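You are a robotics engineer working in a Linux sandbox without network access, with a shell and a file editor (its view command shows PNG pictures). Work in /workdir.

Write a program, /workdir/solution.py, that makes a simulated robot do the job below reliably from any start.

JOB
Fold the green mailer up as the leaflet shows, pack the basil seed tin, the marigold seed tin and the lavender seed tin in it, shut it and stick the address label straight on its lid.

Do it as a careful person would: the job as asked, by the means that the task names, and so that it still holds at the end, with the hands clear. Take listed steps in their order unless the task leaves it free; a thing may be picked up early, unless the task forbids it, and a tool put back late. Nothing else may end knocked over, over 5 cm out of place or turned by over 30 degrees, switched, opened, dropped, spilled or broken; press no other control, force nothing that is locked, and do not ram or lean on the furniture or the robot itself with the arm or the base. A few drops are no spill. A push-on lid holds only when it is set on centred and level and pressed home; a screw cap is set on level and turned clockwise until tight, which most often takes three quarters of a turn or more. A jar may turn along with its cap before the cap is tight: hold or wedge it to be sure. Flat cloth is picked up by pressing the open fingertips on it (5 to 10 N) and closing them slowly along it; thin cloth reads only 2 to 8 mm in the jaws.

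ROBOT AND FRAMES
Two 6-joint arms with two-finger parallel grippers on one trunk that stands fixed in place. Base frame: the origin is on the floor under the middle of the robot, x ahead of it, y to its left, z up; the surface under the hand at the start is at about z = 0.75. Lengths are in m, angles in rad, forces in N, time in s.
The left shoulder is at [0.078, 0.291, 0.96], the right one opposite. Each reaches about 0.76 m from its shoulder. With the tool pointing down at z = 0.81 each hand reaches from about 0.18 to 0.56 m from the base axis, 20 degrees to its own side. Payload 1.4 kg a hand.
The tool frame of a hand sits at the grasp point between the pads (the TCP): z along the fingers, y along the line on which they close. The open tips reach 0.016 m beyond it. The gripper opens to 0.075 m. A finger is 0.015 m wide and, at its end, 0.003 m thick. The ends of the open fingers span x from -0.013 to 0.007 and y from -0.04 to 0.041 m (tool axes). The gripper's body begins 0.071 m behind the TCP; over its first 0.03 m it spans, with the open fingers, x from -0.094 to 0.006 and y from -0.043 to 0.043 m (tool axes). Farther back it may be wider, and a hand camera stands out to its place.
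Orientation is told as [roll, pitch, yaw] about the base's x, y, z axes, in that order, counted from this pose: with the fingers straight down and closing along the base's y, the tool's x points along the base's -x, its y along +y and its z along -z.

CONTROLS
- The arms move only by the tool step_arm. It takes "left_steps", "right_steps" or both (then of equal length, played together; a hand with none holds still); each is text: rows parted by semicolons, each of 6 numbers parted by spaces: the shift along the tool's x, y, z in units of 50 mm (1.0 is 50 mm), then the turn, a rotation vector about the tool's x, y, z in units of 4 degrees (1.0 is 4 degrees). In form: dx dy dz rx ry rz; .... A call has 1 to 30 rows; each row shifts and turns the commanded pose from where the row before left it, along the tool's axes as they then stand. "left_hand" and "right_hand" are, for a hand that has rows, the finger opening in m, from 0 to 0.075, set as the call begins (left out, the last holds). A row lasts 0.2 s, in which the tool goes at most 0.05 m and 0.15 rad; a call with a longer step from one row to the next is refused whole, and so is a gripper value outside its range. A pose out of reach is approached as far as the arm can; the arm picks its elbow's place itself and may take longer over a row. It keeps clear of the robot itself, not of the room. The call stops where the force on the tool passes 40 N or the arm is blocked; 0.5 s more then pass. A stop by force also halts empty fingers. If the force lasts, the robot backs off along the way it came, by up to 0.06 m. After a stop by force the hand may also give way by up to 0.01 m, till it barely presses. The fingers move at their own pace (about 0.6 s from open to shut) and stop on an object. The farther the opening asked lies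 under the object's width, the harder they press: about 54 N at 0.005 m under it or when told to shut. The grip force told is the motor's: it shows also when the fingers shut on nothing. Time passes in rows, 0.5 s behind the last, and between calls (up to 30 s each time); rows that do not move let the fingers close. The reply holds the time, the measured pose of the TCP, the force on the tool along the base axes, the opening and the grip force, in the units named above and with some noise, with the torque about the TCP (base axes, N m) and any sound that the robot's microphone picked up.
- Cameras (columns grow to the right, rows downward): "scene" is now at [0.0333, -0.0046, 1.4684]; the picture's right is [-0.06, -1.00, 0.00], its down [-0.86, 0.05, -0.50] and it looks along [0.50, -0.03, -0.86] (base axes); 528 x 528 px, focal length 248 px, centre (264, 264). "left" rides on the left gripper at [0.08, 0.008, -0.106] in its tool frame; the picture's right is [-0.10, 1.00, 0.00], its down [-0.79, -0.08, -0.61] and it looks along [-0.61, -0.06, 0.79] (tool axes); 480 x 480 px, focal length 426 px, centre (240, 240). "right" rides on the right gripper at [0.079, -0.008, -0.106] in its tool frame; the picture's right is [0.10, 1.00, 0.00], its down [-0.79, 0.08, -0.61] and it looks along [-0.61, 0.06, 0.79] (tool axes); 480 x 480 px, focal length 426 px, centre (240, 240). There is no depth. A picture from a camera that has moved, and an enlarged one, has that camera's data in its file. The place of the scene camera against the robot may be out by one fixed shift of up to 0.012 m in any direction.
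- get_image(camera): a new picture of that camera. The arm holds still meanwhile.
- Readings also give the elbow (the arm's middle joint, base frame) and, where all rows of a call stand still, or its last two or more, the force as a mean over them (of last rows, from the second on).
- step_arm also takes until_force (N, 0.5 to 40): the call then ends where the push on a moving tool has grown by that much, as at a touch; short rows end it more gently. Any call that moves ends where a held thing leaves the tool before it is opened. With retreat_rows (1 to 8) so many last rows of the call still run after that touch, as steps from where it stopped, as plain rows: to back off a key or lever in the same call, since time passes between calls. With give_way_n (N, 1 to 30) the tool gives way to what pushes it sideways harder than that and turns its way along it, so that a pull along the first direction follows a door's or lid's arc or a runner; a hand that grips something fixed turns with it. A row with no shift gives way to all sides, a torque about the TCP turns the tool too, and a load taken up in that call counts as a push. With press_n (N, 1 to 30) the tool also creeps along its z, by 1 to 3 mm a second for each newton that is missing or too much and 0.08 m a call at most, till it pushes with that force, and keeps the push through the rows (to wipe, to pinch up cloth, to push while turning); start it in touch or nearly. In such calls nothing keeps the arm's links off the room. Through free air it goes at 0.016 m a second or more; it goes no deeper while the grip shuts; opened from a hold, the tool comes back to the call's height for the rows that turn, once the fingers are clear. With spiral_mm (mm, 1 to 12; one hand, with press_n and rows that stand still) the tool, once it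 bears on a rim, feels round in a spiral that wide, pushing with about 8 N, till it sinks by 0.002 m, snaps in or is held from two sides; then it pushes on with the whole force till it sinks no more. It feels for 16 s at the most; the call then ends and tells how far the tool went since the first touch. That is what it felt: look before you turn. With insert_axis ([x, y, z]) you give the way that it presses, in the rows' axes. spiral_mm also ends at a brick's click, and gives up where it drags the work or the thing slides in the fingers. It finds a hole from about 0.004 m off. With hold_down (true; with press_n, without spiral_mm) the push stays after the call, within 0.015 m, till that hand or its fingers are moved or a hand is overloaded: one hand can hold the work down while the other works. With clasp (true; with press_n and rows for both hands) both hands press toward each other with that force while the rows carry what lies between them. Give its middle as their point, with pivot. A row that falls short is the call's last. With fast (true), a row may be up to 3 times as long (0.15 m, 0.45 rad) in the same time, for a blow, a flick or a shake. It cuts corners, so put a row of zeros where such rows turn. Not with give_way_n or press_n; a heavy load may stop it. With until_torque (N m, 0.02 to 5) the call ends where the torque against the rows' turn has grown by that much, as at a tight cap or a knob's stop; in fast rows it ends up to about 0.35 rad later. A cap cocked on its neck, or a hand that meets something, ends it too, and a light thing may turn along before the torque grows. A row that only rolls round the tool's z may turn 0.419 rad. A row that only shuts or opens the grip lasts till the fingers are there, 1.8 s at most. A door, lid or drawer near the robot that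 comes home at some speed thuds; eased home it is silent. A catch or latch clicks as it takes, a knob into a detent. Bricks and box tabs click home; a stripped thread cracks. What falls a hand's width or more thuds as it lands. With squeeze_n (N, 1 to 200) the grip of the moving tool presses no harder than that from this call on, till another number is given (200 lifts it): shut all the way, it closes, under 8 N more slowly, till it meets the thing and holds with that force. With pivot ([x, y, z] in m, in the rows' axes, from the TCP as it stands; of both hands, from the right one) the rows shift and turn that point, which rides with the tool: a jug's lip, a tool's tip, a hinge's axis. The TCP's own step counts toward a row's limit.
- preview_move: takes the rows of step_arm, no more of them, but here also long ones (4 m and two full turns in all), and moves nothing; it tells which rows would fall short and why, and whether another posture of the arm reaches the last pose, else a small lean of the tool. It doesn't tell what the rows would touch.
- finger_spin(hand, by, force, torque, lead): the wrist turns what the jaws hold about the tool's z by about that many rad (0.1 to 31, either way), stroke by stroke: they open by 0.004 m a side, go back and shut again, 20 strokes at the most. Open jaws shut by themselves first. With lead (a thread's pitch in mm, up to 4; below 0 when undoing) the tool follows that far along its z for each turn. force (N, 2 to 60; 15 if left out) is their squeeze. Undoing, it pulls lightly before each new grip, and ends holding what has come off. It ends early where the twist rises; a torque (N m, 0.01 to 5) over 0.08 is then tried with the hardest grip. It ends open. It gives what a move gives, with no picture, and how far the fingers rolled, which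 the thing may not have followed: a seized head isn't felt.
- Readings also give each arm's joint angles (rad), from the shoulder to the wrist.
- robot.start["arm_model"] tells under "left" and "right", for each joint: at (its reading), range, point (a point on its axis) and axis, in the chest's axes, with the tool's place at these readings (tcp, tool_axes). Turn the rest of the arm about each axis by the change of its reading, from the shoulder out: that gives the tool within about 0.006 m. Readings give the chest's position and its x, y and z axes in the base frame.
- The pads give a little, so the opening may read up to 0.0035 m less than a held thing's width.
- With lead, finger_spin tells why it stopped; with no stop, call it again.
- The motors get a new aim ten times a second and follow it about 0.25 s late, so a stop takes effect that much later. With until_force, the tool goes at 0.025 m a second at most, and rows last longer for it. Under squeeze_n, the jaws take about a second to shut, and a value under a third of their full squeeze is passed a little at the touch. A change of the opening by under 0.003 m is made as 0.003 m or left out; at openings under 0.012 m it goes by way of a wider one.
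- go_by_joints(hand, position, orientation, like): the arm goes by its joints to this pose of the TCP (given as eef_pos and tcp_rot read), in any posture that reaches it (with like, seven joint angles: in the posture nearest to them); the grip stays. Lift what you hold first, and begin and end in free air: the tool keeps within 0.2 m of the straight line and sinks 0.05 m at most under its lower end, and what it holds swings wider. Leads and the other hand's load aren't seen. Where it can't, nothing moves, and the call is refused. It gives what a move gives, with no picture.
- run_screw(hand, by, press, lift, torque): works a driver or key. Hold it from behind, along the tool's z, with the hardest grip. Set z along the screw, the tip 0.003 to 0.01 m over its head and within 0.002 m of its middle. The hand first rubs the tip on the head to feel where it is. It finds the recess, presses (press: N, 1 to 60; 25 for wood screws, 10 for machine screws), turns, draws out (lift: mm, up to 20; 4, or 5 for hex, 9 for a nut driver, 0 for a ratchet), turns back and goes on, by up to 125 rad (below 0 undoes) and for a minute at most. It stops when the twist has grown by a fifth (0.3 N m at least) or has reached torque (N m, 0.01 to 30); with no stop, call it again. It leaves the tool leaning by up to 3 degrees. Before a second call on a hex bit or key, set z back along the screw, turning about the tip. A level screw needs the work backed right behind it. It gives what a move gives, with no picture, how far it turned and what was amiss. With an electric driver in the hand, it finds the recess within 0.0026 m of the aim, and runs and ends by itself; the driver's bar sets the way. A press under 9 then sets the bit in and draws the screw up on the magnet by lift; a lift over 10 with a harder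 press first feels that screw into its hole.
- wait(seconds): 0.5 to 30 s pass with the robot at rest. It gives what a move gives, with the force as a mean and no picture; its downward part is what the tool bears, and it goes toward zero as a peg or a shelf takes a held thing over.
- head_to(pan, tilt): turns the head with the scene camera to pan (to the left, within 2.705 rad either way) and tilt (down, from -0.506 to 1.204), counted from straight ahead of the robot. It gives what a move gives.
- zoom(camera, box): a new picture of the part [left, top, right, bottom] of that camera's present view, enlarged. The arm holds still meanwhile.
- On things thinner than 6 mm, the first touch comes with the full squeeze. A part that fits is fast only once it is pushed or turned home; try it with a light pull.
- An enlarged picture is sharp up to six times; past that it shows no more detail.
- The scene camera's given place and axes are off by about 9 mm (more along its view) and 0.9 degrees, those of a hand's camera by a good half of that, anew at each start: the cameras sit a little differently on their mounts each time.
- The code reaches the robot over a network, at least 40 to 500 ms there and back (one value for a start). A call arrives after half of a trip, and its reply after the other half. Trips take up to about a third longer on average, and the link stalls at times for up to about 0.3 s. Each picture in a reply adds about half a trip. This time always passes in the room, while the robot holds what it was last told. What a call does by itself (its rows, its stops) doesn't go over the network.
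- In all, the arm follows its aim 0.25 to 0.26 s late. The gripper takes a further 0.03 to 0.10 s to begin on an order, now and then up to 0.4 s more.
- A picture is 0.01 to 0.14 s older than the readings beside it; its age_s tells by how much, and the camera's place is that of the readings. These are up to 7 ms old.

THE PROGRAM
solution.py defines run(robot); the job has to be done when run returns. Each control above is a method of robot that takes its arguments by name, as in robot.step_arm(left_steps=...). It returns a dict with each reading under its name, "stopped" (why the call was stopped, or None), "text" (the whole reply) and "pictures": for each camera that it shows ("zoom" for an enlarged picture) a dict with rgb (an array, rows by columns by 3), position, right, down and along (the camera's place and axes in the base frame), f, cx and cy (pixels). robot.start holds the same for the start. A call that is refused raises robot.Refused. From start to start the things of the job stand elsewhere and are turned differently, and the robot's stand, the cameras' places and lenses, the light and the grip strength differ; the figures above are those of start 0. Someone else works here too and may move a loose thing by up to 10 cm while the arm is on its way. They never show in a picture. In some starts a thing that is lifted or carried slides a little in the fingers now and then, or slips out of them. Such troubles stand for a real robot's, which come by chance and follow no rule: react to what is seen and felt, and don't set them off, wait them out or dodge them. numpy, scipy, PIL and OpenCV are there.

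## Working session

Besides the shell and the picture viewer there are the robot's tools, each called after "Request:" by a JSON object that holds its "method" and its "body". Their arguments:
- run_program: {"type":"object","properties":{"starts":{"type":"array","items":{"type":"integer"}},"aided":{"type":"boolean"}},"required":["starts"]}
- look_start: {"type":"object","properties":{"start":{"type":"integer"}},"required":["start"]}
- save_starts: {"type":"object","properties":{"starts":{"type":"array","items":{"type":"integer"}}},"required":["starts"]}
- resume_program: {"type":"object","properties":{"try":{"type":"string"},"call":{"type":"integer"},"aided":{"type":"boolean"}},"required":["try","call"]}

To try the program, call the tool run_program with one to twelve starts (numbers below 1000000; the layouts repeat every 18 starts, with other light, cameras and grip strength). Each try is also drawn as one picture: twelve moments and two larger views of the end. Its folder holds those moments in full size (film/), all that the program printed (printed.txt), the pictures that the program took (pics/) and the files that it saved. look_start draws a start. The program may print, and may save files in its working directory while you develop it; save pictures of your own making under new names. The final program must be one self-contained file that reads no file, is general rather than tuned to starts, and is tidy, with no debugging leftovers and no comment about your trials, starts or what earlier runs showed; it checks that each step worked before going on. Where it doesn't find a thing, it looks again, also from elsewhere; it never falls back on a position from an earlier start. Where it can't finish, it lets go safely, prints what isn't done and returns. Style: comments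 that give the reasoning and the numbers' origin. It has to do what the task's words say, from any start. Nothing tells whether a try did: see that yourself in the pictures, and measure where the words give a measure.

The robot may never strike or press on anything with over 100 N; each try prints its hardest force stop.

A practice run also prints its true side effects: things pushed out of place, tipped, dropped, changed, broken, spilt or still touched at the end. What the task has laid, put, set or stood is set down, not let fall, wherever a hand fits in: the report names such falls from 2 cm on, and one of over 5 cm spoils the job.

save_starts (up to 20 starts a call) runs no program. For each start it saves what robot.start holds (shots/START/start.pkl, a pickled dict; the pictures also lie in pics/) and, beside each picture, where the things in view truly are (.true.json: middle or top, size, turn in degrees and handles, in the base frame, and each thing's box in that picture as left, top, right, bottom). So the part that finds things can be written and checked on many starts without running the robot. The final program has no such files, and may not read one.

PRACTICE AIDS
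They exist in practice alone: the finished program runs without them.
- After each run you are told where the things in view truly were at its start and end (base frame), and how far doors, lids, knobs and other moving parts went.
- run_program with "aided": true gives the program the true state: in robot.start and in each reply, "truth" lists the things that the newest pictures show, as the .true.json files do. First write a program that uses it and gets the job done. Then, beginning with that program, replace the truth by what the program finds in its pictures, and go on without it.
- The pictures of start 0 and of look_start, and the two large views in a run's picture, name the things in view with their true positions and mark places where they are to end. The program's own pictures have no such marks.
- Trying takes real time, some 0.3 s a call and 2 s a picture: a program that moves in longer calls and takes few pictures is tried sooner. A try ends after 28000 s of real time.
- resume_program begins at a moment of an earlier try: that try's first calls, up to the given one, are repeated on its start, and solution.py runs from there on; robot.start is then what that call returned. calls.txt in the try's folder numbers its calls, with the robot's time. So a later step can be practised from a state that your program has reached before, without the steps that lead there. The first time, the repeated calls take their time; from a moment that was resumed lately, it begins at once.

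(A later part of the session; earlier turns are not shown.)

```bash
cd /workdir && cat src/e_job.py
```

```text
# ---------------------------------------------------------------- the job

MAX_TRIES = 4  # for each step
CARD = .6, 4  # card reads about 1.5 in the jaws, and empty jaws read 0


class Moved(Exception):
    """The mailer has been put elsewhere for a step, which has to begin with a new look."""


class Worker(Watcher):
    """Moves in the box frame."""

    def go(self, side, goal, width=None):
        self.travel(side, self.frame @ goal, self.blocks(), width)

    def to(self, side, *goals, **options):
        self.move({side: [self.frame @ goal for goal in goals]}, **options)

    def force_to(self, side, goals, limit, **options):
        self.follow({side: [self.frame @ goal for goal in goals]}, limit, **options)

    def at(self, side):
        return inverse(self.frame) @ self.hands[side].wanted

    def reach(self, side, goal):
        """Along the fingers to a pose close to something: the last of the way slowly."""
        self.to(side, goal @ back_off(12))
        self.settle(side, rounds=2)
        self.to(side, goal, step=4, keep=True)

    def lift_off(self, side, height=70):
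        self.press(side, 0 * Z, rows=3)
        self.to(side, shift(0, 0, height) @ self.at(side))

    def let_go_floor(self, side):
        self.press(side, 0 * Z, rows=3)
        self.to(side, shift(0, 0, 15) @ self.at(side) @ back_off(65))

    def set_down(self, side, goal, width, force, above=65):
        """Puts the fingertips on the card and presses."""
        self.go(side, shift(0, 0, above) @ goal, width)
        if not self.hands[-side].push.any():
            self.glance()
        self.to(side, shift(0, 0, 7) @ goal)
        self.settle(side)
        self.to(side, goal, step=4, keep=True)
        self.press(side, -force * Z)

    def hold(self, role, above=65):
        self.set_down(role.side, role.tip, 0, role.force, above)

    def pinch(self, side, what):
        self.grip(side, 0)
        log(self, 'pinched', side)  #D
        if not CARD[0] < self.hands[side].width < CARD[1]:
            raise Trouble(f"the jaws did not get hold of the {what}")

    def place_for(self, *parts):
        """The best team for each part of a step. If the arms lack room, the mailer is moved instead."""
        placer, now = Placer(self.arms, self.things.values(), self.edge, self.angles), place_of(self.frame)
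        rating, chosen = placer.cast(parts, now)
        if rating > (.6 if self.moves < 2 else .25 if self.moves < 4 else 0):
            say('place', now.round(), '%.2f' % rating)  #D
            return chosen
        goal, best = placer.best(parts, now)
        say('place', now.round(), '%.2f' % rating, goal.round(), '%.2f' % best)  #D
        if rating > .6 * best:
            return chosen
        if not best or self.moves > 7:
            raise Trouble("there is no place on the table at which the arms reach")
        by_wall = self.angles["front"] > 60 and self.angles["lid"] < 70
        way, team = placer.way(now, goal, wall_grips(self.angles["front"]) if by_wall else drag_grips(self.angles))
        (self.carry if by_wall else self.drag)(box_frame(*way.T), *team)
        raise Moved

    def best_way(self, side, ways, width, thing):
        """ways holds lists of poses (base frame) for taking something off a thing; the key of the one with the most room."""
        placer = Placer(self.arms, [self.things[name] for name in self.things if name != thing], self.edge, self.angles)
        roles = [Role(side, [(inverse(self.frame) @ tip, width) for tip in poses], how=key) for key, poses in ways.items()]
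        rating, chosen = placer.cast([alone(*roles)], place_of(self.frame))
        say('way %.2f' % rating, chosen and chosen[0][0].how)  #D
        if not chosen:
            raise Trouble(f"the {NAME[side]} hand does not reach the {thing}")
        return chosen[0][0].how

    def drag(self, frames, *team):
        """Pressed fingertips take the card along. They creep on it by about 1 mm a second, so the way is
        made briskly, and the soft arms are helped by a level push as great as the table's friction."""
        for role in team:
            self.hold(role, above=40)
        goals = self.joint_goals({role.side: [frame @ role.tip for frame in frames[:0:-3][::-1]] for role in team}, 9)
        for first in [*range(0, len(goals[RIGHT]), 4), -1]:
            runs, pushes = {side: run[first:][:4] for side, run in goals.items()}, {}
            for role in team:
                hand = self.hands[role.side]
                ahead, j = (hand.arm.tip(runs[role.side][-1]) - hand.tip)[:3, 3] * (1, 1, 0), hand.arm.jacobian(hand.q)[0][:3]
                # A hand that has fallen behind is pushed harder, and relieved of the load that its lag adds.
                spring = np.linalg.solve(j / STIFFNESS @ j.T, hand.lag * (1, 1, 0))
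                pushes[role.side] = role.force * (.55 * ahead / max(np.linalg.norm(ahead), 6) - Z) + .6 * spring * (1, 1, -1)
            self.play(runs, pushes=pushes)
            say('    ', first, *[(self.hands[s].lag[:2].round(), self.hands[s].force[2].round()) for s in goals])  #D
        self.frame = frames[-1]
        log(self, 'slid', RIGHT, LEFT)  #D
        self.play({side: run[-1:] * 3 for side, run in goals.items()}, pushes={side: 0 * Z for side in goals})
        self.move({side: shift(0, 0, 40) @ self.hands[side].wanted for side in goals})
        self.park(RIGHT, LEFT)

    def carry(self, frames, role):
        """Held by its front wall and lifted a little, the mailer slides on its far end and nothing digs in."""
        side, ((tip, width), (before, _)) = role.side, role.poses
        self.go(side, before, width)
        self.glance()
        self.to(side, tip)
        self.settle(side)
        self.pinch(side, "front wall")
        self.follow({side: [frame @ shift(0, 0, 4) @ tip for frame in frames[1:]]}, 6, step=12, rows=5, free=Z)
        self.frame = frames[-1]
        self.to(side, tip, keep=True)
        self.settle(side, within=2)
        log(self, 'slid', side)  #D
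        self.grip(side, width)
        self.to(side, before)
        self.park(side)

    def pry(self, side, edge, times=1):
        """Each time leaves more of a bend. The finger with the greater load stays put, and that has to be
        the heel. If the jaws fall shut, the way the hand was drawn tells which finger slid and so how to
        lean it next time."""
        hand, first = self.hands[side], -1
        for _ in range(8):
            self.set_down(side, edge.pry(first), edge.span + 6, PRY_FORCE, above=25)
            before = hand.tip[:3, 3]
            self.grip(side, 0, squeeze=12)
            drawn = (hand.tip[:3, 3] - before) @ self.frame[:3, :3] @ edge.outward
            log(self, 'squeezed %.1f' % drawn, side)  #D
            self.to(side, *[edge.pry(first + tilt) for tilt in (1, 2, 3, 4, 5, 7)], keep=True)
            if hand.width > 28:
                self.to(side, edge.pry(first + 29), step=7, keep=True)
                self.call("wait", seconds=1.5)
            if hand.width > 28:
                times -= 1
            elif CARD[0] < hand.width < CARD[1]:
                times = 0  # the flap has shot up between the jaws
            else:
                first += .8 if drawn > 2 else -.8
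            log(self, 'pried', side)  #D
            self.press(side, 0 * Z, rows=3)
            self.to(side, shift(0, 0, 25) @ self.at(side), widths={side: edge.span + 12}, step=4)
            log(self, 'pry rest', side)  #D
            if not times:
                return
        raise Trouble("the edge of a flap could not be pried up")

    def get_under(self, side, edge):
        """Feels for the table beside the pried edge, then slides a fingertip just above it under the edge."""
        self.go(side, edge.lift(-9, 35), edge.opening)
        self.to(side, edge.lift(-9, 6))
        self.settle(side)
        self.to(side, edge.lift(-9, -2), step=4, keep=True)
        z = float(np.clip(-self.hands[side].lag[2], -1, 6))
        log(self, 'touch z=%.1f' % z, side)  #D
        self.to(side, edge.lift(-9, z), keep=True)
        self.force_to(side, [edge.lift(4, z)], 4, step=4, free=Z)
        self.settle(side, free=Z)
        log(self, 'under', side)  #D


class Job(Worker):
    def __init__(self, robot):
        super().__init__(robot)
        self.moves, self.wing_bends, self.in_jaws, self.laid, self.rubbed = 0, {}, None, False, False

    def fold_front(self):
        workers = [edge.role(side, (edge.lift(-9, 0), 40), (front_arc(edge, 90), 40), (front_arc(edge, 150), 40))
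                   for edge in FRONT_EDGES for side in (LEFT, RIGHT) if side * edge.point[0] > 0]
        holders = [role for side in (RIGHT, LEFT) for role in holds(side, [(side * 60, 20, 2)], 16, {"front": 150})]
        (worker, holder), = self.place_for(teams(workers, holders))
        side, edge, angle = worker.side, worker.how, self.angles["front"]
        say('   ', NAME[side], edge.point, edge.upright.round(2), edge.slope, 'holder', holder.tip[:3, 2].round(2), holder.tip[:3, 0].round(2))  #D
        self.hold(holder)
        if angle < 14:
            self.pry(side, edge, 2 if angle < 9 else 1)
        if angle < 30:
            self.get_under(side, edge)
        else:
            self.go(side, front_arc(edge, angle - 20) @ back_off(50), edge.opening)
            self.reach(side, front_arc(edge, angle - 20))
        self.force_to(side, [front_arc(edge, a) for a in np.arange(149, max(10, angle - 20), -5)[::-1]], 12)
        self.settle(side, 12)
        snap(self, 'set', side, -side)  #D
        self.call("wait", seconds=10)
        self.to(side, *[front_arc(edge, a) for a in range(130, 69, -10)])
        self.to(side, shift(0, -10, 50) @ self.at(side))
        self.angles["front"] = 86
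        self.lift_off(-side)
        self.park(side, -side)

    def take_flat_lid(self):
        """One finger lifts tuck, lid and back wall from below, until the jaws can slide on over the tuck."""
        def rim(angles):
            return apply(panel_poses(angles)["tuck"], edge.point)

        def lifted(back, deep, width=40):
            _, y, z = rim({"back": back, "lid": .72 * back, "tuck": max(self.angles["tuck"], 14)})
            tip = edge.lift(edge.point[1] - y, z)
            return tip @ shift(0, np.sign(tip[1, 1]) * (40 - width) / 2, deep)

        edge = TUCK_EDGE
        height = rim(self.angles)[2]
        if height > 130:
            grasp = lid_grasp(self.angles["back"], self.angles["lid"])
            wide = shift(*(rim(self.angles) - rim({**self.angles, "tuck": 0})) / 2) @ grasp
            self.go(RIGHT, wide @ back_off(80), 56)
            self.to(RIGHT, wide, grasp)
            return self.pinch(RIGHT, "lid")
        if height < 9:
            self.pry(RIGHT, edge)
        first = max(2, (height - rim({"tuck": self.angles["tuck"]})[2]) / 5 - 3)  # the rim rises by about 5 for each degree of the back wall
        if height < 35:
            self.get_under(RIGHT, edge)
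        else:
            self.go(RIGHT, lifted(first, -40), edge.opening)
        self.force_to(RIGHT, [lifted(a, 8) for a in np.linspace(first, 26, 5)], 4, step=12, rows=3)
        snap(self, 'lifted', RIGHT, LEFT, at=(0, 120, 60))  #D
        self.to(RIGHT, lifted(26, 58), step=8)
        self.settle(RIGHT)
        self.to(RIGHT, lifted(26, 58, 10), widths={RIGHT: 12}, step=6)
        self.pinch(RIGHT, "lid")

    def fold_back(self):
        worker = TUCK_EDGE.role(RIGHT, (TUCK_EDGE.lift(-9, 0), 40), (lid_grasp(30, 22), 40), (lid_grasp(150, -80), 2))
        (_, holder), = self.place_for(teams([worker], holds(LEFT, [(x, -17, 2) for x in (0, -40, 40)], 16, {"front": 88, "back": 150, "lid": -80})))
        self.hold(holder)
        self.take_flat_lid()
        # Pulled straight, back wall and lid tell how far from the floor's crease the jaws hold.
        x = self.at(RIGHT)[0, 3]
        self.force_to(RIGHT, [lid_grasp(60, 0, x)], 6, step=10)
        self.press(RIGHT, self.frame[:3, :3] @ (0, 3, 5))
        held = inverse(self.frame) @ self.hands[RIGHT].tip
        y = FLOOR_Y + np.hypot(held[1, 3] - FLOOR_Y, held[2, 3] - MID)
        say('felt', x, y)  #D
        self.press(RIGHT, 0 * Z, rows=2)

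        def holding(*keys):
            return [lid_grasp(back, lid, x, y) for back, lid in along(keys, 6)]

        keys = [(60, 0), (110, -48), (150, -80)]
        self.force_to(RIGHT, holding(*keys), 12, step=10)
        self.settle(RIGHT, 12)
        log(self, 'set', RIGHT, LEFT)  #D
        self.call("wait", seconds=10)
        self.to(RIGHT, *holding(keys[-1], (88, -38)))
        log(self, 'back', RIGHT)  #D
        self.grip(RIGHT, 40)
        self.to(RIGHT, self.at(RIGHT) @ back_off(75))
        self.angles.update(back=84, lid=-41, tuck=8)
        self.lift_off(LEFT)
        self.park(RIGHT, LEFT)

    def fold_ear(self, side, wall):
        def sweep(first, last):
            return [ear_push(side, wall, a, self.angles[wall]) for a in np.linspace(first, last, 2 + int(abs(last - first) / 10))]

        now = self.angles[wall + " ear", side]
        poses = sweep(min(now, 60) - 21, 155)
        # The leaning fingers have to pass behind an ear that is bent back.
        poses[0] = shift(0, np.sign(PANELS[wall][1][1]) * max(0, -10 - now) / 2, 0) @ poses[0]
        worker = Role(side, [(tip, 0) for tip in (poses[0] @ back_off(65), *poses[::6], poses[-1])])
        (_, holder), = self.place_for(teams([worker], holds(-side, [(-side * 25, 0, 2), (-side * 50, 0, 2)], 12, self.angles)))
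        self.hold(holder)
        self.go(side, poses[0] @ back_off(65), 0)
        self.reach(side, poses[0])
        log(self, 'behind', side)  #D
        self.force_to(side, poses[1:], 6, rows=3)
        self.settle(side, 6)
        log(self, 'ear', side)  #D
        self.call("wait", seconds=10)
        self.to(side, *[shift(0, 0, 13 - tip[2, 3]) @ tip for tip in sweep(145, 65)])
        self.to(side, self.at(side) @ back_off(55))
        self.angles[wall + " ear", side] = 88
        self.lift_off(-side)
        self.park(side, -side)

    def stand_wall(self, side, wall):
        now = self.angles[wall]
        self.go(side, ear_grasp(side, wall, now) @ back_off(45), 36)
        self.reach(side, ear_grasp(side, wall, now))
        self.pinch(side, "ear")
        self.force_to(side, [ear_grasp(side, wall, a) for a in np.linspace(now, 94, 5)], 6)
        self.settle(side, 6)
        log(self, 'stood', side)  #D
        self.grip(side, 30)
        self.to(side, self.at(side) @ back_off(45))
        self.angles[wall] = 88
        log(self, 'left', side)  #D

    def place_for_side(self, side):
        """The roles of the other hand: on the floor while the wall is rolled, and farther off while it is pressed home."""
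        roller = side_edge(side).role(side, (rim_push(side, 9, 6, 9), 0), (face_push(side, 160), 0), (inner_grasp(side, 60, 45), 0),
                                      (straddle(side, 10, 44, 36, 74), 74), (straddle(side, 90, 18, 0, 7), 7))
        presser = Role(side, [(ridge_press(side, swing, 30), 58) for swing in (82, 0)], 24)
< truncated lines 305-390 >
...e(side)
        self.hold(near)
        for wall in ("front", "back"):
            if self.angles[wall] < 84:
                self.stand_wall(side, wall)
        if self.angles["outer", side] < 22:
            self.lift_outer_wall(side)
        self.close_side(side)
        self.press_home(side, far)

    @property
    def opened(self):
        return 180 - self.angles["back"] - self.angles["lid"]

    def lid_team(self, side, out, *more):
        first = over_tuck(side, out, self.opened, 0)
        taker = Role(side, [(tip, 60) for tip in (first @ back_off(55), first, tuck_grasp(side, out))] + [(tip, 2) for tip in more])
        return [(taker, Role(-side, [(ridge_hold(-side, -22), 0)], 14))]

    def take_lid(self, side, out):
        """One hand holds the tray down, the other pulls the lid upright and pinches its tuck."""
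        poses = [over_tuck(side, out, opened, self.angles["tuck"]) for opened in np.linspace(self.opened, 90, 5)]
        self.set_down(-side, ridge_hold(-side, -22), 0, 14, above=40)
        self.go(side, poses[0] @ back_off(55), 60)
        self.to(side, *poses, tuck_grasp(side, out))
        self.settle(side)
        self.pinch(side, "lid")
        snap(self, 'lid', side, -side, at=(0, 40, 100))  #D
        self.angles["lid"], self.angles["tuck"] = 90 - self.angles["back"], 0

    def fold_wing(self, side):
        def sweep(first, last):
            return [wing_push(side, a) for a in np.linspace(first, last, 2 + int(abs(last - first) / 10))]

        # A crease keeps about 0.64 of any further bend. To pass between side wall and tuck, a wing has to rest at 88 to 96.
        now = self.angles["wing", side]
        bend = min(172, self.wing_bends[side] + (92.5 - now) / .64) if side in self.wing_bends and now > 60 else 148
        poses = sweep(min(now, 85) - 28, bend)
        pusher = Role(side, [(tip, 0) for tip in (poses[0] @ back_off(45), *poses[::6], poses[-1])])
        self.place_for(self.lid_team(-side, 42), [(pusher, Role(-side, [(tuck_grasp(-side, 42), 2)]))])
        self.take_lid(-side, 42)
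        self.press(-side, -7 * Z)
        self.lift_off(side, 25)
        self.go(side, poses[0] @ back_off(45))
        self.reach(side, poses[0])
        log(self, 'behind', side, -side)  #D
        self.force_to(side, poses[1:], 6, rows=3)
        self.settle(side, 6)
        snap(self, 'wing', side, -side, at=(0, 40, 100))  #D
        self.call("wait", seconds=10)
        self.wing_bends[side] = bend
        self.to(side, *sweep(bend - 10, 60))
        self.to(side, self.at(side) @ back_off(45))
        self.angles.update({("wing", side): 88}, lid=-12, tuck=6)
        self.press(-side, 0 * Z, rows=3)
        self.grip(-side, 55)
        self.to(-side, self.at(-side) @ back_off(55))
        self.park(side, -side)

    def fold_tuck(self, side):
        keys = [(90, 0), (105, 40), (135, 85), (160, 122), (174, 144)]
        self.place_for(self.lid_team(side, 20, *[tuck_grasp(side, 20, *key) for key in keys[2::2]]))
        self.take_lid(side, 20)
        self.force_to(side, [tuck_grasp(side, 20, *key) for key in along(keys, 3)], 6, step=10, rows=3)
        self.settle(side, 6)
        snap(self, 'tuck', side, -side, at=(0, 40, 100))  #D
        self.call("wait", seconds=10)
        self.to(side, *[tuck_grasp(side, 20, *key) for key in along([keys[-1], (135, 82)], 4)])
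        self.grip(side, 35)
        self.to(side, self.at(side) @ back_off(50))
        self.angles.update(lid=-45, tuck=82)
        self.lift_off(-side, 40)
        self.park(side, -side)

    def find_tin(self, name):
        """A tin that is not on the tray may have been moved, or have slipped out on its way."""
        def find(picture, point):
            foot = find_tins(picture, self.tray[:3, 3], 90, TRAY_FLOOR).get(name)
            on_tray = foot is not None and np.abs(apply(inverse(self.tray), foot)[:2]).max() < TRAY_SIDE / 2
            return foot if on_tray else find_tins(picture, point, 170, 0).get(name)

        return self.seek(name + " tin", find, 190, np.linspace(self.tray[:3, 3], self.frame[:3, 3], 3))

    def holds_tin(self):
        return 2 * TIN_RADIUS - 6 < self.hands[LEFT].width < 2 * TIN_RADIUS + 2

    def put_tin(self, place):
        self.move({LEFT: shift(0, 0, 22) @ place})
        self.settle(LEFT)
        self.move({LEFT: shift(0, 0, -2) @ place}, step=5, keep=True)
        self.grip(LEFT, 50)
        self.move({LEFT: shift(0, 0, 70) @ place}, keep=True)

    def pack_tin(self, name):
        hand, place = self.hands[LEFT], TIN_PLACES[name]
        self.place_for(alone(Role(LEFT, [(shift(0, 0, z) @ tip, 50) for tip in TIN_PLACES.values() for z in (0, 75)])))
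        foot = self.find_tin(name)
        grasps = {a: tin_grasp(foot, apply(turn(Z, a), unit([*(hand.arm.foot - foot[:2]), 0]))) for a in (0, 30, -30, 60, -60, 90, -90)}
        grasp = grasps[self.best_way(LEFT, {a: [tip, shift(0, 0, 55) @ tip] for a, tip in grasps.items()}, 64, "tray")]
        self.travel(LEFT, shift(0, 0, 50) @ grasp, self.blocks(), 64)
        tinlog(self, 'over', name)  #D
        there = find_tins(self.hand_picture(LEFT)[0], foot, 15, foot[2] - TABLE_Z, .18).get(name)
        if there is None or np.linalg.norm(there - foot) > 11:
            raise Trouble("the tin has been moved")
        self.move({LEFT: shift(0, 0, 20) @ grasp})
        self.settle(LEFT)
        self.move({LEFT: grasp}, step=6, keep=True)
        self.grip(LEFT, 0, squeeze=25)
        tinlog(self, 'tin', name)  #D
        try:
            self.move({LEFT: shift(0, 0, 55) @ grasp})
            if self.holds_tin():
                self.go(LEFT, shift(0, 0, 75) @ place)
                self.glance()
        except Trouble:
            if self.holds_tin():
                self.travel(LEFT, shift(0, 0, 55) @ grasp, self.blocks())
                self.put_tin(grasp)
            raise
        if not self.holds_tin():
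            raise Trouble("the tin is not in the jaws")
        tinlog(self, 'above', name)  #D
        self.put_tin(self.frame @ place)
        self.packed.add(name)
        tinlog(self, 'left', name)  #D
        self.park(LEFT)

    def shut_parts(self, side):
        first = shift(0, 20, 0) @ lid_push(side, self.opened, 72, 0)
        held = [first @ back_off(62), first, lid_push(side, 90, 72, 0), lid_push(side, 50, 72, -8), lid_push(side, *wedge(50, 126))]
        holding = ridge_hold(-side, -30)
        return ([(Role(side, [(tip, 60) for tip in held]), Role(-side, [(holding, 0), (shift(0, 0, 8) @ holding @ back_off(70), 0)], 14))],
                alone(Role(side, [(lid_push(side, *key), key[1]) for key in ((0, 60, 0), wedge(19, 126))], 12)))

    def shut(self, side):
        def through(*keys):
            for key in keys:
                self.force_to(side, [lid_push(side, *key)], 4, step=5, rows=6, widths={side: key[1]})
                log(self, str(np.round(key)), side)  #D
                if np.linalg.norm(self.hands[side].lag) > 14 or self.hands[side].width > key[1] + 7:
                    raise Trouble("the lid did not follow")

        # The open mailer is the easier to move, so the place has to suit the label as well.
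        self.place_for(*self.shut_parts(side), *self.label_parts())
        self.set_down(-side, ridge_hold(-side, -30), 0, 14, above=40)
        poses = [lid_push(side, opened, 72, np.interp(opened, [54, 75], [-8, 0])) for opened in np.linspace(self.opened, 54, 10)]
        self.go(side, shift(0, 20, 0) @ poses[0] @ back_off(62), 72)
        self.to(side, shift(0, 20, 0) @ poses[0], *poses)
        self.grip(side, 72, squeeze=10)
        through((53, 62, -10), (52, 52, -10), *[wedge(50, tuck) for tuck in (84, 100, 114, 126)])
        snap(self, 'wedge', side, -side, at=(0, 0, 70), half=130)  #D
        self.press(-side, 0 * Z, rows=3)
        self.to(-side, shift(0, 0, 8) @ self.at(-side), shift(0, 0, 8) @ self.at(-side) @ back_off(70))
        through(*[wedge(opened, 126) for opened in (42, 34, 26, 19)])
        snap(self, 'in', side, at=(0, 0, 70), half=130)  #D
        through(wedge(19, 104), (18, 42, 18), (15, 52, 6), (8, 60, 0), (0, 60, 0))
        self.press(side, -12 * Z)
        log(self, 'pressed', side)  #D
        self.grip(side, 60)
        self.lift_off(side, 50)
        self.angles.update(lid=90, tuck=90)
        self.park(side, -side)

    def label_grip(self):
        return self.best_way(RIGHT, {grip: label_peel(self.label, grip) for grip in LABEL_GRIPS}, 30, "feeder")

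    def label_parts(self):
        grip = self.in_jaws or self.label_grip()
        first, last = label_lay(45, grip), label_lay(3, grip)
        layer = Role(RIGHT, [(first, 2), (last, 2), (last @ back_off(50), 12)])
        return [(layer, Role(LEFT, [(lid_touch(LEFT, 0, 12), 0)], 10))], alone(Role(LEFT, [(lid_touch(LEFT, 0, y), 0) for y in (36, -38)], 8))

    def peel_label(self):
        self.note(None, self.seek("label", lambda picture, point: find_label(picture, point, 100, point[2]), 120, [self.label[:3, 3]]))
        grip = self.label_grip()
        before, grasp, *lifting = label_peel(self.label, grip)
        self.travel(RIGHT, before, self.blocks(), 30)
        lablog(self, 'before')  #D
        self.move({RIGHT: grasp @ back_off(12)})
        self.settle(RIGHT)
        self.move({RIGHT: grasp}, step=6, keep=True)
        self.grip(RIGHT, 0)
        log(self, 'label pinched', RIGHT)  #D
        self.move({RIGHT: lifting}, step=8)
        lablog(self, 'lifted %s' % (grip,))  #D
        self.in_jaws, self.peeled = grip, True

    def stick_label(self):
        """The label's far end is put on the lid first, and the rest is lowered onto it."""
        def laid(slope):
            return label_lay(slope, grip)

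        if not self.in_jaws:
            self.place_for(*self.label_parts())
            self.peel_label()
        grip = self.in_jaws
        self.go(RIGHT, shift(0, 0, 50) @ laid(47))
        lablog(self, 'above')  #D
        self.glance()
        self.to(RIGHT, shift(0, 0, 15) @ laid(47))
        self.settle(RIGHT)
        lablog(self, 'close')  #D
        self.in_jaws, self.laid = None, True
        for slope in (47, 35, 22, 14, 9):
            self.to(RIGHT, laid(slope), step=5, keep=True)
            self.settle(RIGHT, 2, rounds=1)
        lablog(self, 'laid')  #D
        # The glue clings to the lower finger, so the other hand holds the label down while it is drawn out.
        self.go(LEFT, shift(0, 0, 40) @ lid_touch(LEFT, 0, 12), 0)
        self.reach(LEFT, lid_touch(LEFT, 0, 12))
        self.press(LEFT, -10 * Z)
        self.grip(RIGHT, 14)
        self.to(RIGHT, *[shift(0, -way, .3 * way) @ laid(9) for way in (8, 20, 40)], step=6)
        self.to(RIGHT, self.at(RIGHT) @ back_off(40))
        lablog(self, 'drawn')  #D
        self.lift_off(LEFT, 40)
        self.park(RIGHT, LEFT)

    def rub_label(self):
        self.go(LEFT, shift(0, 0, 40) @ lid_touch(LEFT, 0, 38), 0)
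        self.glance()
        for y in (38, 20, 0, -20, -38):
            self.to(LEFT, shift(0, 0, 15) @ lid_touch(LEFT, 0, y), lid_touch(LEFT, 0, y), step=8)
            self.press(LEFT, -9 * Z)
            self.lift_off(LEFT, 15)
        self.rubbed = True
        self.lift_off(LEFT, 30)
        self.park(LEFT)
        lablog(self, 'done')  #D

    def duties(self):
        """The steps in the leaflet's order: what is to be done, whether it is, and the method with its arguments."""
        angles, shut = self.angles, self.opened < 5
        yield "fold up the front wall", angles["front"] > (72 if angles["back"] < 20 else 55), self.fold_front
        yield "fold up the back wall", angles["back"] > (72 if angles["front ear", RIGHT] < 20 else 55), self.fold_back
        for side in (RIGHT, LEFT):
            for wall in ("front", "back"):
                yield f"fold in the {NAME[side]} {wall} ear", angles[wall + " ear", side] > 75, self.fold_ear, side, wall
        for side in (RIGHT, LEFT):
            roll = angles["top", side] + angles["inner", side]
            yield f"crease the {NAME[side]} inner wall", roll > 65, self.crease_roll, side
            yield f"roll over the {NAME[side]} side wall", roll > 172, self.fold_side, side
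        for side in (LEFT, RIGHT):
            yield f"fold in the {NAME[side]} wing", shut or angles["wing", side] > (0 if angles["tuck"] > 65 else 89), self.fold_wing, side
        yield "fold in the tuck", shut or angles["tuck"] > 65, self.fold_tuck, RIGHT
        for name in TIN_PLACES:
            yield f"pack the {name} tin", name in self.packed, self.pack_tin, name
        yield "shut the lid", shut, self.shut, LEFT
        yield "stick on the label", self.laid, self.stick_label
        yield "press the label down", self.rubbed, self.rub_label

    def withdraw(self):
        """Lets go of all but the label, and backs out the way the fingers went in. A hand that holds the mailer down goes last."""
        for side, hand in sorted(self.hands.items(), key=lambda item: np.linalg.norm(item[1].push)):
            if np.abs(hand.q - PARKED).max() < .1:
                continue
            widths = {} if side == RIGHT and self.in_jaws else {side: min(hand.width + 12, 75)}
            with suppress(Trouble):
                self.play({side: [hand.q] * 4}, widths, {side: 0 * Z}, squeeze_n=200)
            for up, back in ((10, 55), (45, 0)):
                with suppress(Trouble):
                    self.move({side: shift(0, 0, up) @ hand.tip @ back_off(back)})
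        self.park(RIGHT, LEFT)

    def work(self):
        """Does the first step that is not done, looks at what came of it, and so on."""
        tries = {}
        while True:
            self.look()
            what, _, step, *arguments = next((duty for duty in self.duties() if not duty[1]), (None, None, None))
            if not what:
                return
            if tries.get(what, 0) == MAX_TRIES:
                raise Trouble(f"could not {what}")
            begin(self, what)  #D
            try:
                step(*arguments)
            except Moved:
                self.moves += 1
                continue
            except Trouble as trouble:
                print(f"While trying to {what}: {trouble}")
                log(self, 'TROUBLE %s' % trouble, RIGHT, LEFT)  #D
                self.withdraw()
            tries[what], self.moves = tries.get(what, 0) + 1, 0

    def give_up(self):
        self.withdraw()
        if self.in_jaws:
            before, grasp, *lifting = label_peel(self.label, self.in_jaws)
            self.travel(RIGHT, lifting[-1], self.blocks())
            self.move({RIGHT: lifting[::-1] + [grasp]}, step=8)
            self.in_jaws = None
            self.withdraw()


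def run(robot):
    job = Job(robot)
    try:
        job.survey()
        job.work()
    except Trouble as trouble:
        print(f"Stopped: {trouble}. Not done:", "; ".join(duty[0] for duty in job.duties() if not duty[1]))
        with suppress(Trouble):
            job.give_up()
```

```bash
cd /workdir && sed -n 303,392p src/e_job.py
```

```text
                                      (straddle(side, 10, 44, 36, 74), 74), (straddle(side, 90, 18, 0, 7), 7))
        presser = Role(side, [(ridge_press(side, swing, 30), 58) for swing in (82, 0)], 24)
        near = holds(-side, [(-side * 25, 0, 2), (-side * 50, 0, 2)], 18, self.angles)
        far = [Role(-side, [(ridge_hold(-side), 0)], 10)] if self.angles["outer", -side] > 80 else holds(-side, [(-side * 125, 0, 2)], 10, self.angles)
        return [team[1] for team in self.place_for(teams([roller], near), teams([presser], far))]

    def crease_roll(self, side):
        self.hold(self.place_for_side(side)[0])
        if self.angles["top", side] + self.angles["inner", side] < 15:
            self.pry(side, side_edge(side))
        beside = rim_push(side, 9, 6, 9)
        self.go(side, shift(0, 0, 35) @ beside, 0)
        self.to(side, shift(0, 0, 6) @ beside)
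        self.settle(side)
        self.to(side, shift(0, 0, -5) @ beside, step=4, keep=True)
        z = float(np.clip(-3 - self.hands[side].lag[2], -3, 3))
        log(self, 'touch z=%.1f' % z, side)  #D
        self.to(side, shift(0, 0, z) @ beside, keep=True)
        self.force_to(side, [shift(0, 0, z) @ rim_push(side, 9, 6)], 4, step=4, free=Z)
        self.press(side, -4 * side * self.frame[:3, 0])
        self.force_to(side, [rim_push(side, roll, 6) for roll in range(15, 51, 7)], 8)
        log(self, 'r50', side)  #D
        # From 60 degrees on the rim can slide up the finger, which is then safe from slipping over it.
        self.force_to(side, [rim_push(side, *key) for key in along([(50, 6), (62, 9), (80, 20)], 2)], 8, step=5)
        log(self, 'r78', side)  #D
        self.force_to(side, [face_push(side, roll) for roll in (105, 116, 127, 138, 149, 160)], 8, rows=3, pushes={side: 0 * Z})
        log(self, 'r160', side)  #D
        self.call("wait", seconds=10)
        self.to(side, *[face_push(side, roll) for roll in range(145, 69, -15)])
        self.to(side, self.at(side) @ back_off(45))
        self.angles["inner", side] = 87
        log(self, 'released', side)  #D
        self.lift_off(-side)
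        self.park(side, -side)

    def lift_outer_wall(self, side):
        self.go(side, inner_grasp(side, 0, 86) @ back_off(45), 36)
        self.reach(side, inner_grasp(side, 0, 86))
        self.pinch(side, "inner wall")
        self.force_to(side, [inner_grasp(side, *key) for key in along([(0, 86), (60, 45)], 7)], 6, rows=3)
        log(self, 'lifted', side)  #D
        self.call("wait", seconds=6)
        self.to(side, *[inner_grasp(side, *key) for key in along([(60, 45), (28, 78)], 4)])
        self.grip(side, 30)
        self.to(side, self.at(side) @ back_off(40))
        self.angles.update({("outer", side): 32, ("inner", side): 78})
        log(self, 'let go', side)  #D

    def close_side(self, side):
        first = shift(side * 8, 0, 0) @ straddle(side, 18, 40, 36, 74)
        self.go(side, first @ back_off(60), 74)
        self.reach(side, first)
        self.force_to(side, [straddle(side, outer, 37, 36, 74) for outer in range(20, 91, 10)], 6, rows=3)
        log(self, 'upright', side)  #D
        for key in along([(37, 36, 74), (37, 36, 56), (35, 25, 42), (26, 16, 36), (24, 7, 24), (24, 0, 7)], 2):
            self.force_to(side, [straddle(side, 90, *key)], 8, step=4, rows=3, widths={side: key[2]})
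        self.grip(side, 0)
        log(self, 'squeezed', side, -side)  #D
        self.angles.update({(name, side): 90 for name in ("outer", "top", "inner", "front ear", "back ear")}, front=89, back=89, lid=-44)

    def press_home(self, side, holder):
        self.press(side, -4 * Z)
        self.let_go_floor(-side)
        self.hold(holder, above=40)
        log(self, 'far hold', -side)  #D
        for width in (14, 28, 43, 58):
            self.force_to(side, [ridge_press(side, 0, 34, width)], 5, step=4, rows=4, widths={side: width}, pushes={side: 0 * Z})
        log(self, 'opened', side)  #D
        self.force_to(side, [ridge_press(side, swing, 35) for swing in (20, 40, 60, 82)], 5, rows=3)
        outward = 3 * side * self.frame[:3, 0]
        self.press(side, outward)
        snap(self, 'swung', side, at=(side * 90, 0, 30), half=120)  #D
        self.click_home(side)

    def click_home(self, side):
        outward = 3 * side * self.frame[:3, 0]
        self.clicks = 0
        self.to(side, ridge_press(side, 82, 26), step=3, keep=True)
        for force in (12, 20, 26, 32):
            if self.clicks < 2:
                self.press(side, outward - force * Z)
                log(self, 'f%d' % force, side)  #D
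        self.lift_off(side, 50)
        self.lift_off(-side, 50)
        self.park(side, -side)

    def fold_side(self, side):
        near, far = self.place_for_side(side)
        self.hold(near)
        for wall in ("front", "back"):
```

```bash
cd /workdir && cat src/d_moves.py
```

```text
# ---------------------------------------------------------------- the hands' poses, in the box frame

PARKED = np.array([-.8, -.2, 1.95, 1.15, 1.57, 0])  # joints: drawn back and swung out of the scene camera's view


def lean(right, back):
    """Direction from the fingertips to the wrist of a hand that leans by so many degrees."""
    return unit([np.tan(np.radians(right)), np.tan(np.radians(back)), 1])


def back_off(distance):
    return shift(0, 0, -distance)


def touching(point, back, camera, finger=None, width=0):
    """Pose that has at point the camera-side corner of the fingertip which lies toward finger."""
    axes = hand_pose((0, 0, 0), back, camera)
    across = 0 if finger is None else np.sign(axes[:3, 1] @ finger) * width / 2
    return shift(*(point - apply(axes, (6, across, 0)))) @ axes


def along(keys, parts):
    keys = np.array(keys, float)
    return [a + (b - a) * f for a, b in zip(keys, keys[1:]) for f in np.linspace(0, 1, parts + 1)[1:]]


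def holds(side, spots, force, *states, leans=(14, 25, 36), twists=(0, -45, 45, -90, 90)):
    """Shut fingers that press on one of the spots, leaning any way that clears the card in these states."""
    card, roles = Obstacles([panel for angles in states for panel in mailer_blocks(np.eye(4), angles, spots[0][2] + 6)]), []
    for slope in leans:
        for heading, twist in grid(range(0, 360, 30), twists if slope < 30 else twists[:3]):
            back, camera = (cos(heading) * sin(slope), sin(heading) * sin(slope), cos(slope)), (cos(heading + twist), sin(heading + twist), 0)
            roles += [Role(side, [(touching(np.array(spot), back, np.array(camera)), 0)], force) for spot in spots]
    return [role for role in roles if card.distance(role.balls[:, :3], role.balls[:, 3]) > 3]


def drag_grips(angles):
    """Both hands on the shut lid, or on the flat blank and so far apart that they turn it without slipping."""
    if angles["lid"] > 70:
        return teams(*[holds(side, [(side * 62, 0, 51)], 9, leans=(12, 22), twists=(0, -90, 90)) for side in (RIGHT, LEFT)], 20)
    spots = [(110, 0, 2), (160, 0, 2), (95, 168, 2), (30, 230, 2)]
    rights, lefts = (holds(side, [(side * x, y, z) for x, y, z in spots], 9, angles, leans=(12,), twists=(0, -90, 90)) for side in (RIGHT, LEFT))
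    return [(a, b) for a in rights for b in lefts if np.linalg.norm((a.tip - b.tip)[:3, 3]) > 210]


def wall_grips(angle):
    """Pinches on the front wall, beside its thumb notch."""
    wall = panel_poses({"front": angle})["front"]
    tips = [wall @ hand_pose((x, -FLOOR_Y - 25, MID), (sin(out * camera), -cos(out), 0), camera * X)
            for out in (15, 0, 35, -15) for camera in (1, -1) for x in (-35, 35)]
    return alone(*[Role(side, [(tip, 30), (tip @ back_off(40), 30)]) for tip in tips for side in (RIGHT, LEFT)])


class Edge:
    """The free edge of a flat flap. A fingertip is too blunt to get under it. So one finger presses on
    the card behind the crease, the other squeezes against the edge and lifts it by friction as the
    hand tilts; the crease keeps enough of that bend for a fingertip."""
    opening = 40

    def __init__(self, point, outward, span, camera, camera_lean, slope=30):
        self.point, self.outward, self.span, self.camera, self.slope = np.array(point, float), outward, span, camera, slope
        self.upright = Z + camera * np.tan(np.radians(camera_lean))

    def pry(self, tilt):
        # Turned by 4 degrees so that the fingertip's lowest corner meets the edge first.
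        heel = self.point - self.span * self.outward + 2 * Z
        flat = touching(heel, self.upright, self.camera, -self.outward, self.span + 6)
        return turn(cross(self.outward, Z), tilt, heel) @ turn(cross(self.outward, self.camera), 4, heel) @ flat

    def lift(self, inward, z):
        """The hand leans outward by its slope, and the outer fingertip is so far within the flat edge."""
        back = self.upright + self.outward * np.tan(np.radians(self.slope))
        return touching(self.point - inward * self.outward + z * Z, back, self.camera, self.outward, self.opening)

    def role(self, side, *poses):
        return Role(side, [(self.pry(0), self.span + 6), (self.pry(28), self.span), *poses], PRY_FORCE, self)


PRY_FORCE = 18
FRONT_EDGES = [Edge((x, -103, 0), -Y, 62, camera * X, camera_lean, slope)
               for slope in (30, 20) for camera_lean in (16, 28, 5) for x in (-70, 70, -40, 40) for camera in (1, -1)]
# The back wall is folded with the lid pointing to the right: the robot is then toward +x.
TUCK_EDGE = Edge((0, 253.3, 0), Y, 62, X, 10, 35)


def side_edge(side):
    return Edge((side * 188.5, -22, 0), side * X, 46, -Y, 14)


def front_arc(edge, angle):
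    radius = np.interp(angle, [10, 60], [45, 38])
    return edge.lift(WALL - radius * cos(angle), 1 + radius * sin(angle))


def lid_grasp(back, lid, x=-15, y=TUCK_Y - 11):
    """The jaws reach over the tuck onto the lid and hold both as one flat piece."""
    return panel_poses({"back": back, "lid": lid})["lid"] @ hand_pose((x, y, MID), (sin(9), cos(9), 0), X)


def ear_push(side, wall, angle, wall_angle):
    """Shut fingers on the outside of an ear of the "front" or "back" wall. A push high up would tip the
    wall inward and jam the ear on the card below it, so the tips begin low and rise. Later they sink
    again, and their drag keeps the wall from being pushed outward."""
    out, end = np.interp(angle, [20, 80], [41, 34]), -1 if wall == "front" else 1
    ear = panel_poses({wall: wall_angle, (wall + " ear", side): angle})[wall + " ear", side]
    x, y, _ = apply(ear, (side * (EAR_X + out), end * (FLOOR_Y + 14), -5))
    at = x, y, np.interp(angle, [0, 55, 150], [11, 25, 15])
    if wall == "front":
        return hand_pose(at, lean(side * 42, np.interp(angle, [10, 150], [-18, 7])), side * X)
    # Held sideways, the hand clears the lid's wing.
    return hand_pose(at, lean(side * np.interp(angle, [40, 120], [42, 28]), np.interp(angle, [10, 150], [4, -33])), -Y)


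def ear_grasp(side, wall, wall_angle):
    """Pinch from above on an ear that is folded in."""
    _, crease, axis, _ = PANELS[wall]
    end = np.sign(crease[1])
    return turn(axis, wall_angle - 90, crease) @ hand_pose((side * EAR_X, end * (FLOOR_Y - 27), 28), lean(0, -12 - 8 * end), -Y)


def inner_wall(side, outer, roll):
    """roll is the angle of the inner wall against the outer one; the narrow top takes little of it."""
    return panel_poses({("outer", side): outer, ("top", side): roll / 8, ("inner", side): roll * 7 / 8})["inner", side]


def on_inner_wall(side, outer, roll, depth):
    return apply(inner_wall(side, outer, roll), (side * (188.5 - depth), -12, 0))


def rim_push(side, roll, overlap, off=0):
    """Shut, upright fingers with the inner wall's rim on their back, so much above the tip. Pushed
    edgewise like this, the inner wall rises and the outer wall stays flat."""
    return touching(on_inner_wall(side, 0, roll, 0) + (side * (3.5 + off), 0, -overlap), lean(0, -14), -Y)


def face_push(side, roll):
    return touching(on_inner_wall(side, 0, roll, 19), lean(side * 25, -14), -Y, -side * X, 6)


def inner_grasp(side, outer, roll):
    return inner_wall(side, outer, roll) @ hand_pose((side * 166.5, -6, MID), (side * cos(14), -sin(14), 0), -Y)


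def straddle(side, outer, height, slope, width):
    """The outer finger's tip on the outer wall, height from its crease; the other finger is over the box."""
    at = apply(turn(-side * Y, outer, (side * FLOOR_X, 0, MID)), (side * (FLOOR_X + height), -12, 0))
    return touching(at, lean(side * slope, -14), -Y, side * X, width)


def ridge_press(side, swing, height, width=58):
    """The inner finger keeps the rolled wall shut with its straight edge, while the open hand swings
    round it by so many degrees until the other finger stands over the wall's ridge."""
    back = lean(side * np.interp(swing, [0, 80], [0, -4]), np.interp(swing, [0, 60], [-14, -28]))
    return touching(np.array([side * 80.5, -18, height]), back, (side * sin(swing), -cos(swing), 0), (-side, -1, 0), width)


def ridge_hold(side, y=0):
    """The sloping side of the shut fingers lies on a finished side wall, the hand well outside the box."""
    return hand_pose((side * 87, y, 52), lean(side * 34, 0), (-side * cos(35), -sin(35), 0)) @ shift(13, 0, 9)


def lid_poses(opened, tuck=0):
    """The panels with the tray finished and the lid opened by so many degrees; 90 is upright."""
    return panel_poses({"back": 90, "lid": 90 - opened, "tuck": tuck})


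def tuck_grasp(side, out, opened=90, tuck=0):
    """Pinch over the tuck's rim; the hand leans out to its own side by so many degrees."""
    return lid_poses(opened, tuck)["tuck"] @ hand_pose((side * (out - 10), TUCK_Y + 19, MID), (side * sin(out), cos(out), 0), side * X)


def over_tuck(side, out, opened, tuck):
    """The open jaws stand upright over the tuck's rim, the back finger the nearer to it."""
    rim, upright = (apply(lid_poses(*angles)["tuck"], TUCK_EDGE.point) for angles in ((opened, tuck), (90, 0)))
    return shift(*(rim - upright + (opened - 90) * np.array([0, -.3, .1]))) @ tuck_grasp(side, out)


def wing_push(side, angle):
    """Shut fingers on the outside of a wing of the upright lid."""
    wing = panel_poses({"back": 90, ("wing", side): angle})["wing", side]
    at = apply(wing, (side * (WING_X + np.interp(angle, [20, 80], [26, 29])), LID_Y + 60, -5))
    return hand_pose(at, lean(side * 52, np.interp(angle, [0, 150], [8, -35])), side * X)


def lid_push(side, opened, width, forward):
    """The back finger is on the lid's outside, 27 from the tuck's crease, or hooks that crease while
    the lid leans back. The hand leans forward by so many degrees."""
    lid = lid_poses(opened)["lid"]
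    at = apply(lid, (side * 10, TUCK_Y - 27, 0)) if opened < 90 else apply(lid, (side * 10, TUCK_Y, 0)) - 25 * Z
    return touching(at, lean(side * 22, -forward), side * X, Y, width)


def wedge(opened, tuck):
    """The arguments of lid_push that put the front fingertip on the tuck, as far from the crease."""
    return opened, 54 * cos(tuck / 2) + 2, tuck / 2 - opened


def tin_grasp(foot, toward):
    """Pinch on a tin that stands at foot; the hand leans 25 degrees toward its camera's side."""
    return hand_pose(np.add(foot, 6 * Z), Z + np.tan(np.radians(25)) * np.array(toward), np.array(toward))


# The first tin goes to the back, the others in front of it on either side: 7 apart and clear of the wings.
TIN_PLACES = {"basil": tin_grasp((0, 20, 2), -Y), "marigold": tin_grasp((43, -5, 2), -X),
              "lavender": tin_grasp((-43, -5, 2), (-cos(20), -sin(20), 0))}


# The leaflet has the label 20 right of the lid's middle, its long side from front to back.
LABEL_HALF = np.array([30, 47.5, 0])
LABEL_AT = np.array([20, FLOOR_Y - (TUCK_Y - LID_Y) / 2, 51])
LABEL_GRIPS = [(40, 1, 0), (45, 1, 0), (40, 1, 10), (45, 1, 10), (40, 1, 20)]  # pitch, camera and swing, the best first


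def label_pinch(tip, ahead, pitch, camera, swing):
    """The jaws on the end of a label that runs toward ahead. They slope by pitch and are swung in their
    own plane; camera is 1 to have the camera on the left."""
    return hand_pose(tip, Z * sin(pitch) - ahead * cos(pitch), camera * cross(Z, ahead)) @ turn(Y, swing)


def label_peel(label, grip):
    """The way to the free end of the label on its feeder, the grasp, and the way up and back that peels it off."""
    ahead = label[:3, 0]
    grasp = label_pinch(apply(label, (-32, 0, 2)), ahead, *grip)
    return [grasp @ back_off(60)] + [shift(*(up * Z - back * ahead)) @ grasp for back, up in ((0, 0), (4, 20), (22, 50), (35, 110))]


def label_lay(slope, grip, free=80):
    """The label's far end is on the lid, and its free length rises to the jaws at this slope."""
    return label_pinch(LABEL_AT + (0, LABEL_HALF[1] - free * cos(slope), free * sin(slope)), Y, *grip)


def lid_touch(side, x, y, out=25, back=0):
    return touching(LABEL_AT + (x, y, 0), lean(side * out, back), side * X)
```

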